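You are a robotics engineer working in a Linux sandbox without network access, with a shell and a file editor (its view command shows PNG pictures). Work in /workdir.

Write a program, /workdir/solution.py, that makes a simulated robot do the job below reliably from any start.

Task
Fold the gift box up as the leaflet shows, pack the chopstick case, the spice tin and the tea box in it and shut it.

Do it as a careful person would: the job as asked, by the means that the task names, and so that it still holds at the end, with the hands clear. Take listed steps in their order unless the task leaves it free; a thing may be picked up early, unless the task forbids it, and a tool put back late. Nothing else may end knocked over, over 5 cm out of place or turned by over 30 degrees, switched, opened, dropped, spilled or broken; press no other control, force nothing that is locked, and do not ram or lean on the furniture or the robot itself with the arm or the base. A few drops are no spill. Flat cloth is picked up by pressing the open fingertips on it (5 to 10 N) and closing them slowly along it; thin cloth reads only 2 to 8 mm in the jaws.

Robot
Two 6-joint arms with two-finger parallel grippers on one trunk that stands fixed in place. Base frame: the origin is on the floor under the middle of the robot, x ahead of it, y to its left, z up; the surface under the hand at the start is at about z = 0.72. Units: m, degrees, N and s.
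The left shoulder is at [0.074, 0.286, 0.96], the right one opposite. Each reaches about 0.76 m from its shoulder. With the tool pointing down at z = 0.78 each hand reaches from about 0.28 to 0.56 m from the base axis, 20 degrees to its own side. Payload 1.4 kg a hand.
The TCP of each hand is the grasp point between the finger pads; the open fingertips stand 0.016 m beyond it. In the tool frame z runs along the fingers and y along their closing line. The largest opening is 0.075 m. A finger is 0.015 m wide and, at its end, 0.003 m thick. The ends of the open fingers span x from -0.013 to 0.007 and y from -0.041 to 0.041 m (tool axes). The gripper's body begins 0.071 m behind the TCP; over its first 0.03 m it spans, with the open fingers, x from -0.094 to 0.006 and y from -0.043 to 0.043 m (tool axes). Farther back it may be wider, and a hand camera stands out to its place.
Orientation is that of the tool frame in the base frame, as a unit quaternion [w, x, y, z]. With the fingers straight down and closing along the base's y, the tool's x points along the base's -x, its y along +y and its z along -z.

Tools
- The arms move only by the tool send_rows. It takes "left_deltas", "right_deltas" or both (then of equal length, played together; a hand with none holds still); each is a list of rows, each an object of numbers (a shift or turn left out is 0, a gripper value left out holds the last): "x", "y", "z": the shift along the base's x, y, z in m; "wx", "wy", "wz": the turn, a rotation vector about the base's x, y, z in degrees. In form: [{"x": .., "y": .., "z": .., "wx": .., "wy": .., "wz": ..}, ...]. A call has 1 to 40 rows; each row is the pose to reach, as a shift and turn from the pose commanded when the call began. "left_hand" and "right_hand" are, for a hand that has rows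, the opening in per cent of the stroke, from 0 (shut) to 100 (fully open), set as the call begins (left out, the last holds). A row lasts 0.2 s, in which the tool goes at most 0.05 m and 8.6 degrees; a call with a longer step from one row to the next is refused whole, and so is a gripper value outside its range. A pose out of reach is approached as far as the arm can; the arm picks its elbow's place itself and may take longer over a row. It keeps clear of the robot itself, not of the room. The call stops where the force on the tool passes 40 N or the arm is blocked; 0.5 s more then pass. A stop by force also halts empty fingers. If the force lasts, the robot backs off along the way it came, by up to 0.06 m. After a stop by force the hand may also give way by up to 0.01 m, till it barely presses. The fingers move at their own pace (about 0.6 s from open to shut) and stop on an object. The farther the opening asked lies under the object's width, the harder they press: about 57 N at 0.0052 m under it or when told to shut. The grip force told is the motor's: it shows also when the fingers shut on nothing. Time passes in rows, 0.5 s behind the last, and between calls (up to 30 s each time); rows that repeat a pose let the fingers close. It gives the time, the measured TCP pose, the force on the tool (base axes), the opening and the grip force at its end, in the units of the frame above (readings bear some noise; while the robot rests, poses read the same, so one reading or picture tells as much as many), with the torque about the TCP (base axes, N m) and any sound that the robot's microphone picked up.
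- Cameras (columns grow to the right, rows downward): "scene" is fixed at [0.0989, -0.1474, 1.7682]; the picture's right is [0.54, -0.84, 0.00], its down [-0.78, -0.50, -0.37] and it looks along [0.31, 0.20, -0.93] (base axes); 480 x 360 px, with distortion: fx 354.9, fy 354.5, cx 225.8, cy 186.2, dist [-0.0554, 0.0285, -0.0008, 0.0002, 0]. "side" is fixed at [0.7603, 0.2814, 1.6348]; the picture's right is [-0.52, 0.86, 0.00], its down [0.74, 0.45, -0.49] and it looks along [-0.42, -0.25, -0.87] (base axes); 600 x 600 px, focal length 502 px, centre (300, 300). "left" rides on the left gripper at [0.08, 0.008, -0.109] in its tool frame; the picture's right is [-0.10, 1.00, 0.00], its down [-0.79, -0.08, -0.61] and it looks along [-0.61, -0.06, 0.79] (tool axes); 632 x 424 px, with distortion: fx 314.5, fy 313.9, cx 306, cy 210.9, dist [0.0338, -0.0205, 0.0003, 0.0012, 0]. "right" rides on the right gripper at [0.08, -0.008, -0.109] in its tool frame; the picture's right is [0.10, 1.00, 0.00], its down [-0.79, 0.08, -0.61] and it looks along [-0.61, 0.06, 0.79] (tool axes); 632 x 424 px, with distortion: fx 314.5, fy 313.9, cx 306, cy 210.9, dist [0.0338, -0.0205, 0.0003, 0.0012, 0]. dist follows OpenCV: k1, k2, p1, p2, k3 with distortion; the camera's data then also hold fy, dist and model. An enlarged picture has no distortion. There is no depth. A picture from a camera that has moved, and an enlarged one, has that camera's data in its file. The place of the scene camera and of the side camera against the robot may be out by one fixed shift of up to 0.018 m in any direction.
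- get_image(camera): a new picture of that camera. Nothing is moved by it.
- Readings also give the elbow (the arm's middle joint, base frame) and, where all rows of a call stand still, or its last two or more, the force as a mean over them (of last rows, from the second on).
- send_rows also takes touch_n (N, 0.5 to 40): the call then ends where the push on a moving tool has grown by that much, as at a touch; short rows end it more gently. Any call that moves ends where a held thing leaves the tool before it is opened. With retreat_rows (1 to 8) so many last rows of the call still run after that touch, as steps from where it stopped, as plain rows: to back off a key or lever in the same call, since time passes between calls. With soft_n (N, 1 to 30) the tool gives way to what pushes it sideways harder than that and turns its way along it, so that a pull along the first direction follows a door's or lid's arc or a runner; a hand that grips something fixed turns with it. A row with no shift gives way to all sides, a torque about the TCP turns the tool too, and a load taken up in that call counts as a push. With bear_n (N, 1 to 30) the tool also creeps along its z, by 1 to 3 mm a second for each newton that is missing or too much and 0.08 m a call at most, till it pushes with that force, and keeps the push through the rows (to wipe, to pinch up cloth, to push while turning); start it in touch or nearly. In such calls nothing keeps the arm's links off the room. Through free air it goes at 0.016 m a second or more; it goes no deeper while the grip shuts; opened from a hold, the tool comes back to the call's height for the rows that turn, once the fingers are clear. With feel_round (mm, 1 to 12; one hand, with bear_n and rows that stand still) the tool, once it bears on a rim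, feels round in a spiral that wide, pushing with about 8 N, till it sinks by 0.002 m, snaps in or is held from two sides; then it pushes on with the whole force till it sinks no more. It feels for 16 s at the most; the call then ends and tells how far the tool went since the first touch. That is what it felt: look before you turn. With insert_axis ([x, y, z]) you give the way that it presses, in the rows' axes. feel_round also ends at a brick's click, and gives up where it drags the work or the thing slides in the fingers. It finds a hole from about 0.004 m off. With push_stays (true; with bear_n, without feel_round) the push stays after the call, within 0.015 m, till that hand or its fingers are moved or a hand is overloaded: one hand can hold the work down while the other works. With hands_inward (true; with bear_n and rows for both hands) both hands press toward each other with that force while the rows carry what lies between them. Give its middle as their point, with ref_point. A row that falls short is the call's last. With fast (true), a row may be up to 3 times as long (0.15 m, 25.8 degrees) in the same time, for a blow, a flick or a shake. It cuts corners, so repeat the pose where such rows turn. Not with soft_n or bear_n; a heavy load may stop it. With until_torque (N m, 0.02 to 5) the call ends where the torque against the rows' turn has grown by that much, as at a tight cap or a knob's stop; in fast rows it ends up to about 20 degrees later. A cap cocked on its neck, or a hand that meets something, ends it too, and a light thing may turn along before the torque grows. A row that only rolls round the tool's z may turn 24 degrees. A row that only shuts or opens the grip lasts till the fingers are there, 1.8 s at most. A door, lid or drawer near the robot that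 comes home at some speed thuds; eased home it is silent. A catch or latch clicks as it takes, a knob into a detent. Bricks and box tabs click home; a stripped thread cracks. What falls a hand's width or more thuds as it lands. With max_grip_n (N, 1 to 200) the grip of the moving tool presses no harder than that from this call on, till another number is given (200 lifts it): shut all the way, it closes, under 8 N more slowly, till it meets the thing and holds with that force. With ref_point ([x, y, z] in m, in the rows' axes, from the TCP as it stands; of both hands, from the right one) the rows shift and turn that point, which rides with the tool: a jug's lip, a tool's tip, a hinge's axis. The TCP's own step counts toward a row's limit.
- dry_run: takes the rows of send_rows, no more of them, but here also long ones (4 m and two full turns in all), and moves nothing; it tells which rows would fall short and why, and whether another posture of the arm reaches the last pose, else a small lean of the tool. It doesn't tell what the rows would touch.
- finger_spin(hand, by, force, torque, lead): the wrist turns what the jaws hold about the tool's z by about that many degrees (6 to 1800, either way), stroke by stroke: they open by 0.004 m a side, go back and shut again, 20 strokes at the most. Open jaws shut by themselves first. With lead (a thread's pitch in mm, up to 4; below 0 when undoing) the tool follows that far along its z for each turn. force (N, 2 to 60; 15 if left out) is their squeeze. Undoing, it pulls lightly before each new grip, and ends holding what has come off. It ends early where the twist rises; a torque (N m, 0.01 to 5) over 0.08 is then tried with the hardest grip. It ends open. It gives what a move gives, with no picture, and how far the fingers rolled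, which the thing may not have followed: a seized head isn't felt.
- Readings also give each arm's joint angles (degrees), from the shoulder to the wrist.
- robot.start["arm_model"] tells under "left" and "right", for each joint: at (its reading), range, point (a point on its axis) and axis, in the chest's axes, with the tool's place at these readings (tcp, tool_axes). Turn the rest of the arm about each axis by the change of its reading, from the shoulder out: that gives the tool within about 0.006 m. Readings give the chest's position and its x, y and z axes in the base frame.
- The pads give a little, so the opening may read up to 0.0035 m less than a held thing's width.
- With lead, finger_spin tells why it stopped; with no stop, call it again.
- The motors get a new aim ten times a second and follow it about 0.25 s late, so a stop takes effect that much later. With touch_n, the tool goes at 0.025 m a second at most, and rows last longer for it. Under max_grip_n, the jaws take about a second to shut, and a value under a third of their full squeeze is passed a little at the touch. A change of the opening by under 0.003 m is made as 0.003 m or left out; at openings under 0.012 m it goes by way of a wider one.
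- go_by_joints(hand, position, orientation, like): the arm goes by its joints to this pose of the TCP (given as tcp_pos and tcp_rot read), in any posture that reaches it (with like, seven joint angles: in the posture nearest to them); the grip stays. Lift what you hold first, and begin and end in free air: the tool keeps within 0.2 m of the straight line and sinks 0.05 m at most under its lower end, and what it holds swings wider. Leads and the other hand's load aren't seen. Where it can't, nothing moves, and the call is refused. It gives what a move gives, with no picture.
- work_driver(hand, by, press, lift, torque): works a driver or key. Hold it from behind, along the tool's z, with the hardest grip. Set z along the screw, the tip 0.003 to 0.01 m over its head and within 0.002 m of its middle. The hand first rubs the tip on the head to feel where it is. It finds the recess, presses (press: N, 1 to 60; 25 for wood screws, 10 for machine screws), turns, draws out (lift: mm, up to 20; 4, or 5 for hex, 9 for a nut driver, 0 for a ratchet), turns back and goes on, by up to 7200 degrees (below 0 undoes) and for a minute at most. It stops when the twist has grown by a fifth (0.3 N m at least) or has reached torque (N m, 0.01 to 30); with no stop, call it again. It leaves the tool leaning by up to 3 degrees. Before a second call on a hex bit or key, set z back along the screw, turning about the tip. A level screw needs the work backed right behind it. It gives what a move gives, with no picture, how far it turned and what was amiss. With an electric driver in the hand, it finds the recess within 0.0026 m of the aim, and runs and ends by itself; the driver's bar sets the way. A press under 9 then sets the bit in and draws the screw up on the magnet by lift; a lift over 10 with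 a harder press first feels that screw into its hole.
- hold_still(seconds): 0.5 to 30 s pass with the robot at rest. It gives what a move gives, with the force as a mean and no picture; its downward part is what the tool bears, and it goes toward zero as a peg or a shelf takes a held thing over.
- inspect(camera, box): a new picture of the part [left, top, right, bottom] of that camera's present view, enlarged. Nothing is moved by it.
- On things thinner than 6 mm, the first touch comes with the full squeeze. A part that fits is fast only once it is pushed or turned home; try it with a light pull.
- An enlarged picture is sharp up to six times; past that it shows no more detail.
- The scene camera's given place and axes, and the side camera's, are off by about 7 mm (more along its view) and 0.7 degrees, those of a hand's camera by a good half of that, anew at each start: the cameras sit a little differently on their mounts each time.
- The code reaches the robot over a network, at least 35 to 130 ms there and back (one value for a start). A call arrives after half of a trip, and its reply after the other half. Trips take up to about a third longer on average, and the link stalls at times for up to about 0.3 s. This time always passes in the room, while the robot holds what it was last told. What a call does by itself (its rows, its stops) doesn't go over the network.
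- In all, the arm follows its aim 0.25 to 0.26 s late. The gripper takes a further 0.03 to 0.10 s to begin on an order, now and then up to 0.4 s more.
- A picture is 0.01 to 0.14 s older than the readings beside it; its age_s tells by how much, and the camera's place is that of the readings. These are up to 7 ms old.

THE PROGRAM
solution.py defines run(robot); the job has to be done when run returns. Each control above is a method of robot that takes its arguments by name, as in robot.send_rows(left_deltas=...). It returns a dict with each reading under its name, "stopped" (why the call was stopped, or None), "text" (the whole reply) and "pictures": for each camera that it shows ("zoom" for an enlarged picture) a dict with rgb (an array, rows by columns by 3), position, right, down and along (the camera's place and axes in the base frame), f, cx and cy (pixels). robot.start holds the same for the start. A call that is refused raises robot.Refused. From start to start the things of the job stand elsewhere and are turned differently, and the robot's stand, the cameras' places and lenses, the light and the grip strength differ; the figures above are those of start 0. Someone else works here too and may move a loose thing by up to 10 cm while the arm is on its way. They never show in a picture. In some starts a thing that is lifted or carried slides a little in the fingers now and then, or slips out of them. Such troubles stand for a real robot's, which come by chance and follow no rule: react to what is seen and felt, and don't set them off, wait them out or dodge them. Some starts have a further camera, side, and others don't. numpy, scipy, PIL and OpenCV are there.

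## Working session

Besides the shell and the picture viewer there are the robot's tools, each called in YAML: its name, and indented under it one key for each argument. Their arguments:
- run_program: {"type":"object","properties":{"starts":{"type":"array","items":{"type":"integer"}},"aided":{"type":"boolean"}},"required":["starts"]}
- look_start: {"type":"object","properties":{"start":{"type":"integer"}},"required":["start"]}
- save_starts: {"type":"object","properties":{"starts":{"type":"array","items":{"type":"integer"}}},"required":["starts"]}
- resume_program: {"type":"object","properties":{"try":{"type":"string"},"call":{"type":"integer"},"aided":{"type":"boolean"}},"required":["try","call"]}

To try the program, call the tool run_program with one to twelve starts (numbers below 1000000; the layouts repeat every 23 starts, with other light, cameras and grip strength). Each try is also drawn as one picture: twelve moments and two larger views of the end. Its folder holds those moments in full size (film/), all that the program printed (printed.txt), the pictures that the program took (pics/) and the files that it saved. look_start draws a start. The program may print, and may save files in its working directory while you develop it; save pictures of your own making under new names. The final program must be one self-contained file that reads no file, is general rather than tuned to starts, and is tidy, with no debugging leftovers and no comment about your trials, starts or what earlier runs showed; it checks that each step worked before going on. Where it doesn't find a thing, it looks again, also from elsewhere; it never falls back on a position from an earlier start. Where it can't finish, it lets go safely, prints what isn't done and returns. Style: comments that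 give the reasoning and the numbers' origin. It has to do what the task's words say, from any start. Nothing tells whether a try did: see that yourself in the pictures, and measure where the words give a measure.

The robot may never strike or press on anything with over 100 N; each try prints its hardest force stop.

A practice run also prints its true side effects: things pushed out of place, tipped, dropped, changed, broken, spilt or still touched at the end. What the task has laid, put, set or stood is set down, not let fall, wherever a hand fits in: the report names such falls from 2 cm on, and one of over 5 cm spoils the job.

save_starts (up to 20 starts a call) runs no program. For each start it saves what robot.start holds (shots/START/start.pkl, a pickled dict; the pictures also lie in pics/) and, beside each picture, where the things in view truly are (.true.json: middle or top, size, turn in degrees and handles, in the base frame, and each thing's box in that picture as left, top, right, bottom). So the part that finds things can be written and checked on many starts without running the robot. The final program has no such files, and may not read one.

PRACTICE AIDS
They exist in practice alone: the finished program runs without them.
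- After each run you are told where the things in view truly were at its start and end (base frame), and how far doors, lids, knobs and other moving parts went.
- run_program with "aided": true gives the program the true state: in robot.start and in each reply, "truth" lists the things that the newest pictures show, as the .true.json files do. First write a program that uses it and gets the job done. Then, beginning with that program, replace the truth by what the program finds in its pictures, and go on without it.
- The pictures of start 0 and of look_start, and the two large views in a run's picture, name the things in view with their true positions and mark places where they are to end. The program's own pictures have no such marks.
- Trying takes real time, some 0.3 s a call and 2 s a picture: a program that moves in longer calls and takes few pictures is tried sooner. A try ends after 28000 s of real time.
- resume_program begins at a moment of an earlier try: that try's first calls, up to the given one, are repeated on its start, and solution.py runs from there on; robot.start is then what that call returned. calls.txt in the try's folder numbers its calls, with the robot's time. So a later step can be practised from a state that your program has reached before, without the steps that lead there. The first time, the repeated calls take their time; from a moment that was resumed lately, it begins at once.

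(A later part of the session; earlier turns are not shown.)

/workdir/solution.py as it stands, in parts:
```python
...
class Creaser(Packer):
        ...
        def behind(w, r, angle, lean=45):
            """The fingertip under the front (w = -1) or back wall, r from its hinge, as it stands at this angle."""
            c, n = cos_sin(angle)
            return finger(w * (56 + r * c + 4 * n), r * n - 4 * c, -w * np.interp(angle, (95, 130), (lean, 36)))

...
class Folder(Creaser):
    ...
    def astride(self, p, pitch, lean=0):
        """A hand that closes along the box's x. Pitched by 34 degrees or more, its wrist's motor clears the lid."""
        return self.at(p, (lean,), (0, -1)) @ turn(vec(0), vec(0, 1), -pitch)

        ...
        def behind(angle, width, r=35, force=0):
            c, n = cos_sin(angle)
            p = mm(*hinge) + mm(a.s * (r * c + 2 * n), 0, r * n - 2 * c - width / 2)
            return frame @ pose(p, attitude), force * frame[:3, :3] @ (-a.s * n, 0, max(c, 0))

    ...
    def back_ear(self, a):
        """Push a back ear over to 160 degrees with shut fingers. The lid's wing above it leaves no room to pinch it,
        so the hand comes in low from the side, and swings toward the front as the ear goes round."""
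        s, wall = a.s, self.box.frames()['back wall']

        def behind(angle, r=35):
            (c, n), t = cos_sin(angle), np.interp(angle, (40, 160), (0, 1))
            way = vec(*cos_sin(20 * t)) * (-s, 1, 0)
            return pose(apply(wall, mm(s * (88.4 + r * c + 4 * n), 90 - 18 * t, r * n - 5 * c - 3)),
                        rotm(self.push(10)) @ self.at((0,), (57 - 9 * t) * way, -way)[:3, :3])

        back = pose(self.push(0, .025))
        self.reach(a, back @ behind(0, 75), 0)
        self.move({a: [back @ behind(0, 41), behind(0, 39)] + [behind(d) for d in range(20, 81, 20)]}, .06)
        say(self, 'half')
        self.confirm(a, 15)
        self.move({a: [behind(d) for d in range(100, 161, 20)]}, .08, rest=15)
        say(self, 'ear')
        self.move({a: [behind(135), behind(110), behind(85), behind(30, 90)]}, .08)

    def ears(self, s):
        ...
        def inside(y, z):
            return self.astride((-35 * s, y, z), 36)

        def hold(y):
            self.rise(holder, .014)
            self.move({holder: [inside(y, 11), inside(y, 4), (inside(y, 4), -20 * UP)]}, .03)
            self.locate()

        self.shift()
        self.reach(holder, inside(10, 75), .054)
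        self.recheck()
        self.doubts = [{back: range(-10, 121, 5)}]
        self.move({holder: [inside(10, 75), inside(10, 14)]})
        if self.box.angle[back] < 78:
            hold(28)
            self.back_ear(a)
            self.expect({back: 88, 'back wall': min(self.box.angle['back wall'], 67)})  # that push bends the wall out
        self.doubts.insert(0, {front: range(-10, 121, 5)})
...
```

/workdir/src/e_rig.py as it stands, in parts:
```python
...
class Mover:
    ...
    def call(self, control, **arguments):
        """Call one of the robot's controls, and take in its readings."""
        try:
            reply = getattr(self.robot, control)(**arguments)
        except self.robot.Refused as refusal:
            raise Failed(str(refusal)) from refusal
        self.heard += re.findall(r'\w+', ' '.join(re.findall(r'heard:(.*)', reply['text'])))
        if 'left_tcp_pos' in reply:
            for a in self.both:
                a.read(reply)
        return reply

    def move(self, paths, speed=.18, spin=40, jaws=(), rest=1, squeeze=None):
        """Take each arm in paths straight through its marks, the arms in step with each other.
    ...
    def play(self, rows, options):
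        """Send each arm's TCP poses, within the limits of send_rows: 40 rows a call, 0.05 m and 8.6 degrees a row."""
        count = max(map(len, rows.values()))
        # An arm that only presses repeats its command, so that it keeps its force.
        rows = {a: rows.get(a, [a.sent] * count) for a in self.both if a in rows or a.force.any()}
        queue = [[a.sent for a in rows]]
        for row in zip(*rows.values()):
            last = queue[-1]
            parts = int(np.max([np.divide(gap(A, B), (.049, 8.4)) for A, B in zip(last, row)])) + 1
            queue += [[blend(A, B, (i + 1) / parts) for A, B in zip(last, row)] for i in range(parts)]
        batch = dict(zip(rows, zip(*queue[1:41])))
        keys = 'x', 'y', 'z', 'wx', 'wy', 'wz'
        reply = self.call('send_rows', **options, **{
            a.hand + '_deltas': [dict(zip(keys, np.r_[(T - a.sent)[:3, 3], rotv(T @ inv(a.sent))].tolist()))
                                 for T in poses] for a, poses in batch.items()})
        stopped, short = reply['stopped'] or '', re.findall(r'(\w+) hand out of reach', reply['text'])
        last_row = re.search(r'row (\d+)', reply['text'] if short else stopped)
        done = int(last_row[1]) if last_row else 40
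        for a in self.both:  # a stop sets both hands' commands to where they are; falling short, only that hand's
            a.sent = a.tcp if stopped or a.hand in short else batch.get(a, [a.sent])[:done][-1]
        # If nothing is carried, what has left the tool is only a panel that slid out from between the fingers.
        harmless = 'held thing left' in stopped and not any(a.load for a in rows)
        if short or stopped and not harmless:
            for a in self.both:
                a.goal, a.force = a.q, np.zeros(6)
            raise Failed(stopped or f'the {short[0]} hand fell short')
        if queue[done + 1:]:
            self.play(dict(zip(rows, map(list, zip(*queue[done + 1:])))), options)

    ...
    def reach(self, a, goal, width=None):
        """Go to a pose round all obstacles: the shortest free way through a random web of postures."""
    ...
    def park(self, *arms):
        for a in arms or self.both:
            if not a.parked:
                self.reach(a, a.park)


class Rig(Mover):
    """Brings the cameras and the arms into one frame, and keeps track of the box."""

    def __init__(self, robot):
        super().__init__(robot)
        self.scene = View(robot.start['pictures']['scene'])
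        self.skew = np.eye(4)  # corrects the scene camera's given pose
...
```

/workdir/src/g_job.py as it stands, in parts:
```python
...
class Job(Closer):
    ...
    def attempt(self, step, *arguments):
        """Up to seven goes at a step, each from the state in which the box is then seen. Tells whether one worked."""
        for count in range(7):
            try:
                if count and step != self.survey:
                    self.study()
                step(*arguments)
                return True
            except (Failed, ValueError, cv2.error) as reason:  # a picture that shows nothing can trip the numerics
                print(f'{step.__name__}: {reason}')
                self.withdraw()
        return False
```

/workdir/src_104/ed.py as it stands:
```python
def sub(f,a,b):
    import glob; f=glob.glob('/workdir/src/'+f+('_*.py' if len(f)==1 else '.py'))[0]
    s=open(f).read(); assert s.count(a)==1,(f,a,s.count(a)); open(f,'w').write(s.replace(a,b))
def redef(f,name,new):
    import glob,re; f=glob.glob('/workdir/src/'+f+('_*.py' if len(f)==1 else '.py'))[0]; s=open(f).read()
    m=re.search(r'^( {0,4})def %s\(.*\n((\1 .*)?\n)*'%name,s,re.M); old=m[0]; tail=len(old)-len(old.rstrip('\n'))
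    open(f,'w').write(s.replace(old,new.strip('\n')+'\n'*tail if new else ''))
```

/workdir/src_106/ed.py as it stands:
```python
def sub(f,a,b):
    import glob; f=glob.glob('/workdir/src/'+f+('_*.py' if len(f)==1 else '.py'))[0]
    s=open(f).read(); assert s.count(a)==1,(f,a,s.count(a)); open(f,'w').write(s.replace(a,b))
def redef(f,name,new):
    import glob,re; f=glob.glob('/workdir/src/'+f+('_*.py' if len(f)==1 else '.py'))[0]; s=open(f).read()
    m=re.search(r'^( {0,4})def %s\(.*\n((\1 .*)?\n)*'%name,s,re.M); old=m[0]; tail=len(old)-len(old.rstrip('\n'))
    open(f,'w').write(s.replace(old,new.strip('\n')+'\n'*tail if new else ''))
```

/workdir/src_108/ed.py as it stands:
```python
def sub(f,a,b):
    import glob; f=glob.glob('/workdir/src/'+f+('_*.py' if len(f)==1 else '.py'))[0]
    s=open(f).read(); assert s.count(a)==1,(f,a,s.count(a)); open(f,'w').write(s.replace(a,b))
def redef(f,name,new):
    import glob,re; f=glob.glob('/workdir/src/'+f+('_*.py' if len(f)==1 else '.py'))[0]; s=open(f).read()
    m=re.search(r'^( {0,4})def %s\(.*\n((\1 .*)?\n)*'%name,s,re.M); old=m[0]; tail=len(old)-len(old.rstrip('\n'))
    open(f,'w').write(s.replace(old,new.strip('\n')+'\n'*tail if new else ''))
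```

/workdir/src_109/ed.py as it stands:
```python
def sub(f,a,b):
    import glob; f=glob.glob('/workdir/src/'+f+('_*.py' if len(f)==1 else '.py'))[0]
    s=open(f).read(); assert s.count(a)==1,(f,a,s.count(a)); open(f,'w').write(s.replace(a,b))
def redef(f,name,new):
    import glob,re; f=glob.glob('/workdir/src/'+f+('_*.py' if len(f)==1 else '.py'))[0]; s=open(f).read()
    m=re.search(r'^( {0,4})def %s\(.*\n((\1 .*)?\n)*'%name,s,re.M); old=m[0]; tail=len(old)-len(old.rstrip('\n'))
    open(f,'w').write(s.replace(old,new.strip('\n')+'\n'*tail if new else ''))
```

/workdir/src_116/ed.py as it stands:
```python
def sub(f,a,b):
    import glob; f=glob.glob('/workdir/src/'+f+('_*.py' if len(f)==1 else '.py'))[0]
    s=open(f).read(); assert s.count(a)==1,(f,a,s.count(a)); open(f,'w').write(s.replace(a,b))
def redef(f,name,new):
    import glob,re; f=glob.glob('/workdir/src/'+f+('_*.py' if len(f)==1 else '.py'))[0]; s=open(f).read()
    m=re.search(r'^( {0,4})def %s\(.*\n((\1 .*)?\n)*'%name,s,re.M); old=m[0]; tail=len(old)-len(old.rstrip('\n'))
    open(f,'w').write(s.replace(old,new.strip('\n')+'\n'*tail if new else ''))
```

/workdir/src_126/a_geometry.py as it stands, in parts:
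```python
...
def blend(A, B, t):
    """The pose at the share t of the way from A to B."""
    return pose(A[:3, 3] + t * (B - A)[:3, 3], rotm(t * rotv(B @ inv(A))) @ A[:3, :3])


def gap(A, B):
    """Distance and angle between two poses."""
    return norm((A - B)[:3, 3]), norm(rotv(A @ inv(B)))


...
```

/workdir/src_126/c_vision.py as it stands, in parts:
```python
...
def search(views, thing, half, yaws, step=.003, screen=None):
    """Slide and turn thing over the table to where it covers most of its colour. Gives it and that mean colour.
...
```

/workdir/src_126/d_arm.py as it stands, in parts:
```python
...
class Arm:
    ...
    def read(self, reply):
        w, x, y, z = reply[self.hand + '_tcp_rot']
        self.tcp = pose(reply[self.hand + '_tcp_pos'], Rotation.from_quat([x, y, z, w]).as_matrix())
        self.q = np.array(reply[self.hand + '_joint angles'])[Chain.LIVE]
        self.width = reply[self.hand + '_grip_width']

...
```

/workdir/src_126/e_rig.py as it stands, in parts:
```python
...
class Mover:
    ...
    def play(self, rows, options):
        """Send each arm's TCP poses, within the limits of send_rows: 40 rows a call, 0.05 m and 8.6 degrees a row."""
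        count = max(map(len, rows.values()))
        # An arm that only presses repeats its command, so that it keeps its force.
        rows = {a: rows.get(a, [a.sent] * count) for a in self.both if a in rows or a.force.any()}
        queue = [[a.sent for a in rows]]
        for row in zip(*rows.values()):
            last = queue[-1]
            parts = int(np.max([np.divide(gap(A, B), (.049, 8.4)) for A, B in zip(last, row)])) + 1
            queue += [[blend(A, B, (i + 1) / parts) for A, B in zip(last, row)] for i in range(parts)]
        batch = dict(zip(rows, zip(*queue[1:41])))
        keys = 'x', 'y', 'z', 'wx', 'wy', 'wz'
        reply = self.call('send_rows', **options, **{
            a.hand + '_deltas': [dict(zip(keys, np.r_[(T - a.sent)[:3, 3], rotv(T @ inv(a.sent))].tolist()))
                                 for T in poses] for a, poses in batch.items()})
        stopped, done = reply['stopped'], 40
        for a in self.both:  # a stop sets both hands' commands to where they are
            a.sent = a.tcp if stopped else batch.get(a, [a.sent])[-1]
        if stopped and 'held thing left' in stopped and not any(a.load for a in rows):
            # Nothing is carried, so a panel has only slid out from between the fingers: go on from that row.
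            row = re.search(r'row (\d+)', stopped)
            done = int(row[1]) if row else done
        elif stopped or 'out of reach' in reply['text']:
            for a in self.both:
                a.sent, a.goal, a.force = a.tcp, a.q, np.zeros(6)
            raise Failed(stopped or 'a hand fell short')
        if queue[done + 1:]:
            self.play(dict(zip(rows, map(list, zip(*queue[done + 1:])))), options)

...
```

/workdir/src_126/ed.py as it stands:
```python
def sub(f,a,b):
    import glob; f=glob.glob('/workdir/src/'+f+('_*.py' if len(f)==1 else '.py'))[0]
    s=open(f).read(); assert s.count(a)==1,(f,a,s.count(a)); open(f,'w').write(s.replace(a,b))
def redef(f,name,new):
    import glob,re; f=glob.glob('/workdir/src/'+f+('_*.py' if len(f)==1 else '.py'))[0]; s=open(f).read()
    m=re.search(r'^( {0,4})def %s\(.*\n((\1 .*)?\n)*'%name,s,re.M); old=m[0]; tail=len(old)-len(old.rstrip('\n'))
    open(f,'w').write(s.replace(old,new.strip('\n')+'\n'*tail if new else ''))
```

```bash
cd /workdir; cat > /tmp/e.py <<'E'
exec(open('/workdir/src/ed.py').read())
sub('e','''        stopped, short = reply['stopped'] or '', re.findall(r'(\\w+) hand out of reach', reply['text'])
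        last_row = re.search(r'row (\\d+)', reply['text'] if short else stopped)
        done = int(last_row[1]) if last_row else 40
        for a in self.both:  # a stop sets both hands' commands to where they are; falling short, only that hand's
            a.sent = a.tcp if stopped or a.hand in short else batch.get(a, [a.sent])[:done][-1]
''','''        stopped = reply['stopped'] or ''
        short = dict(re.findall(r'(\\w+) hand out of reach(?:.*?short by ([\\d.]+) m)?', reply['text']))
        last_row = re.search(r'row (\\d+)', reply['text'] if short else stopped)
        done = int(last_row[1]) if last_row else 40
        for a, before, last in zip(rows, *queue[:done + 1][-2:]):  # a hand that fell short stays so far from its row
            a.sent = blend(last, before, min(1, float(short.get(a.hand) or 0) / (gap(last, before)[0] + 1e-6)))
        if stopped:  # that sets both hands' commands to where they are
            for a in self.both:
                a.sent = a.tcp
''')
sub('e',"f'the {short[0]} hand fell short'","'a hand fell short'")
sub('e','''                self.reach(a, a.park)

''','''                self.reach(a, a.park)

    def restate(self, a):
        """Give a parked hand its command anew as an absolute pose: a call that ends early leaves it some mm in doubt."""
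        x, y, z, w = Rotation.from_matrix(a.sent[:3, :3]).as_quat().tolist()
        self.call('go_by_joints', hand=a.hand, position=a.sent[:3, 3].tolist(), orientation=[w, x, y, z],
                  like=np.insert(a.q, 2, 0).tolist())

''')
sub('g','''                if count and step != self.survey:
''','''                for a in self.both:
                    if count and a.parked:
                        self.restate(a)
                if count and step != self.survey:
''')
E
python3 /tmp/e.py; PRE='@wrap(Rig, "restate")
def _(g, inner, a):
    def show(t):
        g.move({a: [raised(a.park, -.04), a.park]}, rest=8); log(t, a.hand, (a.tip - a.park)[:3, 3] * 1e3, rotv(a.tip @ inv(a.park)), g.clock)
    show("as found"); a.sent = pose(mm(10, -10, 5)) @ a.sent; show("spoilt"); inner(g, a); log("just after", (a.tip - a.park)[:3, 3] * 1e3, g.clock); show("restated")
' src/mk 127_start2005/walls/ears
```

```text
(no output)
```

resume_program:
  try: "127_start2005"
  call: 197
  aided: true

```text
start 2005: the program ran to its end; ended at 707 s after 118 calls; force stops 0; side effects: none; picture: runs/129_start2005/film.png
truly, at the start (base frame, m): gift box middle [0.332, 0.069, 0.721], turned -90.0 degrees; chopstick case middle [0.431, 0.337, 0.728], turned 170.0 degrees; gift box inside top [0.336, 0.069, 0.722], turned -90.0 degrees; spice tin middle [0.288, -0.252, 0.729], turned 9.0 degrees; tea box middle [0.471, -0.228, 0.729], turned 17.0 degrees; gift box left back ear middle [0.418, 0.182, 0.721], turned to 0.0 degrees (shut 90.0, open 0.0); gift box right inner wall middle [0.332, -0.119, 0.721], turned to 0.0 degrees (shut 90.0, open 0.0); gift box left wall top middle [0.333, 0.224, 0.721], turned to 0.0 degrees (shut 90.0, open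 0.0); gift box left outer wall middle [0.333, 0.191, 0.721], turned to -0.0 degrees (shut 90.0, open 0.0); gift box left inner wall middle [0.333, 0.257, 0.721], turned to 0.0 degrees (shut 90.0, open 0.0); gift box right wall top middle [0.332, -0.087, 0.721], turned to 0.0 degrees (shut 90.0, open 0.0); gift box right outer wall middle [0.332, -0.053, 0.721], turned to -0.0 degrees (shut 90.0, open 0.0); gift box left lid wing middle [0.507, 0.174, 0.721], turned to 0.0 degrees (shut 90.0, open 0.0); gift box right back ear middle [0.417, -0.045, 0.721], turned to 0.0 degrees (shut 90.0, open 0.0); gift box back wall middle [0.419, 0.068, 0.721], turned to -0.0 degrees (shut 90.0, open 0.0); gift box left front ear middle [0.247, 0.182, 0.721], turned to -0.0 degrees (shut 90.0, open 0.0)
truly, at the end (base frame, m): gift box middle [0.405, 0.005, 0.721], turned -90.0 degrees; chopstick case middle [0.439, 0.373, 0.728], turned -180.0 degrees; gift box inside top [0.409, 0.005, 0.722], turned -90.0 degrees; spice tin middle [0.36, -0.37, 0.729], turned 1.0 degrees; tea box middle [0.475, -0.37, 0.729], turned 0.0 degrees; gift box left inner wall middle [0.405, 0.193, 0.721], turned to 0.1 degrees (shut 90.0, open 0.0); gift box right inner wall middle [0.406, -0.183, 0.721], turned to 0.1 degrees (shut 90.0, open 0.0)
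truly, parts that move: gift box left back ear turns from 90 (shut) to 0 (open) degrees: 0 at the start, -1 to 154.6 on the way, 86.9 at the end; gift box right inner wall turns from 90 (shut) to 0 (open) degrees: 0 at the start, 0 to 0.1 on the way, 0.1 at the end; gift box left wall top turns from 90 (shut) to 0 (open) degrees: 0 at the start, -0.1 to 0 on the way, -0.1 at the end; gift box left outer wall turns from 90 (shut) to 0 (open) degrees: -0 at the start, -0 to 0.2 on the way, 0.1 at the end; gift box left inner wall turns from 90 (shut) to 0 (open) degrees: 0 at the start, 0 to 0.1 on the way, 0.1 at the end; gift box right wall top turns from 90 (shut) to 0 (open) degrees: 0 at the start, -0.1 to 0 on the way, -0.1 at the end; gift box right outer wall turns from 90 (shut) to 0 (open) degrees: -0 at the start, -0 to 0.1 on the way, 0 at the end; gift box left lid wing turns from 90 (shut) to 0 (open) degrees: 0 at the start, -1.2 to 0 on the way, -1.2 at the end
```

```bash
cd /workdir && src/l | tail -n +15 | head -50
```

```text
#255 locate 659 0.76 err [-0.1 -0.7 0.2] lfe 92 lbe 88
#257 locate 276 0.87 err [0. -0.7 -0.2]
#261 locate 278 0.87 err [0.1 -0.1 -0.3] lfe 92/84
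#263 half L [-33 28 2] e[-1 -3 -2] w54 R [103 44 37] e[5 3 -2]
!264 right hand out of reach, approached as far as the arm can: row 4 (row 4: the arm would meet the other arm; short by 0.006 m and 2.0 degrees)
ears: a hand fell short
as found left [-0.2 2.7 1.6] [0.9 -0.4 -0.1] 604.60
spoilt left [-7.1 8.4 -1.2] [0.5 -0.3 1. ] 607.60
just after [0.3 0.4 0.3] 608.40
restated left [1.7 0.7 5.3] [0.8 -1. -0.3] 611.40
as found right [-0.3 1.7 4.2] [0. -0.2 -0.3] 614.30
spoilt right [-9.4 10.7 -1.1] [-0.6 -0.2 0.7] 617.30
just after [0. -1.1 9.2] 618.10
restated right [0.2 1.1 3.7] [-0.2 -0.4 -0.4] 621.10
#290 locate 654 0.75 err [0.2 -0.2 -0.1] rbe 86
#292 locate 289 0.86 err [0.1 -0.3 -0. ] lfe 92/84
#296 locate 319 0.89 err [0.1 -0.6 -0.2] lfe 92/82
#298 round L [-40 -16 1] e[-5 -4 -4] w54 R [70 -54 36] e[-5 2 3] w52
#302 pinch L [-37 -13 3] e[-2 -2 -1] w54 R [56 -56 33] e[1 1 1] w11
#315 locate 610 0.67 err [0.5 -0.4 0. ] rfe 94 rbe 86
CHECKPOINT ears 315 t=707 06:35:05
```

```bash
cd /workdir; cat > /tmp/e.py <<'E'
exec(open('/workdir/src/ed.py').read())
sub('g','''        self.move({a: [behind(d) for d in range(100, 161, 20)]}, .08, rest=15)
''','''        self.move({a: [behind(d, 32) for d in range(100, 161, 20)]}, .08, rest=15)  # farther out, the arms would meet
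''')
sub('g','self.astride((-35 * s, y, z), 36)','self.astride((-37 * s, y, z), 36)')
sub('g','inside(10, 75), .054)','inside(10, 75), .05)')
sub('e','''"""Give a parked hand its command anew as an absolute pose: a call that ends early leaves it some mm in doubt."""''','''"""Give a parked hand its command anew, as an absolute pose: a call that ends early leaves it in some doubt."""''')
E
python3 /tmp/e.py; grep -n "def play" -A36 src/e_rig.py; src/mk && src/f; src/fin; python3 -m pyflakes solution.py 2>&1 | head; grep -nE "\b(log|say|checkpoint)\(" solution.py
```

```text
67:    def play(self, rows, options):
68-        """Send each arm's TCP poses, within the limits of send_rows: 40 rows a call, 0.05 m and 8.6 degrees a row."""
69-        count = max(map(len, rows.values()))
70-        # An arm that only presses repeats its command, so that it keeps its force.
71-        rows = {a: rows.get(a, [a.sent] * count) for a in self.both if a in rows or a.force.any()}
72-        queue = [[a.sent for a in rows]]
73-        for row in zip(*rows.values()):
74-            last = queue[-1]
75-            parts = int(np.max([np.divide(gap(A, B), (.049, 8.4)) for A, B in zip(last, row)])) + 1
76-            queue += [[blend(A, B, (i + 1) / parts) for A, B in zip(last, row)] for i in range(parts)]
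77-        batch = dict(zip(rows, zip(*queue[1:41])))
78-        keys = 'x', 'y', 'z', 'wx', 'wy', 'wz'
79-        reply = self.call('send_rows', **options, **{
80-            a.hand + '_deltas': [dict(zip(keys, np.r_[(T - a.sent)[:3, 3], rotv(T @ inv(a.sent))].tolist()))
81-                                 for T in poses] for a, poses in batch.items()})
82-        stopped = reply['stopped'] or ''
83-        short = dict(re.findall(r'(\w+) hand out of reach(?:.*?short by ([\d.]+) m)?', reply['text']))
84-        last_row = re.search(r'row (\d+)', reply['text'] if short else stopped)
85-        done = int(last_row[1]) if last_row else 40
86-        for a, before, last in zip(rows, *queue[:done + 1][-2:]):  # a hand that fell short stays so far from its row
87-            a.sent = blend(last, before, min(1, float(short.get(a.hand) or 0) / (gap(last, before)[0] + 1e-6)))
88-        if stopped:  # that sets both hands' commands to where they are
89-            for a in self.both:
90-                a.sent = a.tcp
91-        # If nothing is carried, what has left the tool is only a panel that slid out from between the fingers.
92-        harmless = 'held thing left' in stopped and not any(a.load for a in rows)
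93-        if short or stopped and not harmless:
94-            for a in self.both:
95-                a.goal, a.force = a.q, np.zeros(6)
96-            raise Failed(stopped or 'a hand fell short')
97-        if queue[done + 1:]:
98-            self.play(dict(zip(rows, map(list, zip(*queue[done + 1:])))), options)
99-
100-    @staticmethod
101-    def confirm(a, limit):
102-        """A fingertip that stays over so many mm from its aim has jammed on something, or slipped off it.
103-
CHECKPOINT shut 476 t=0 06:37:11 cpu 81 /tmp/f4
1913 lines; longest 120
python3.13: No module named pyflakes
456:    light = np.log(np.maximum(view.at(view.red, pixels), 0) + .05)
```

```bash
cd /workdir && cp solution.py final_130.py && cp -r src src_130
```

```text
(no output)
```

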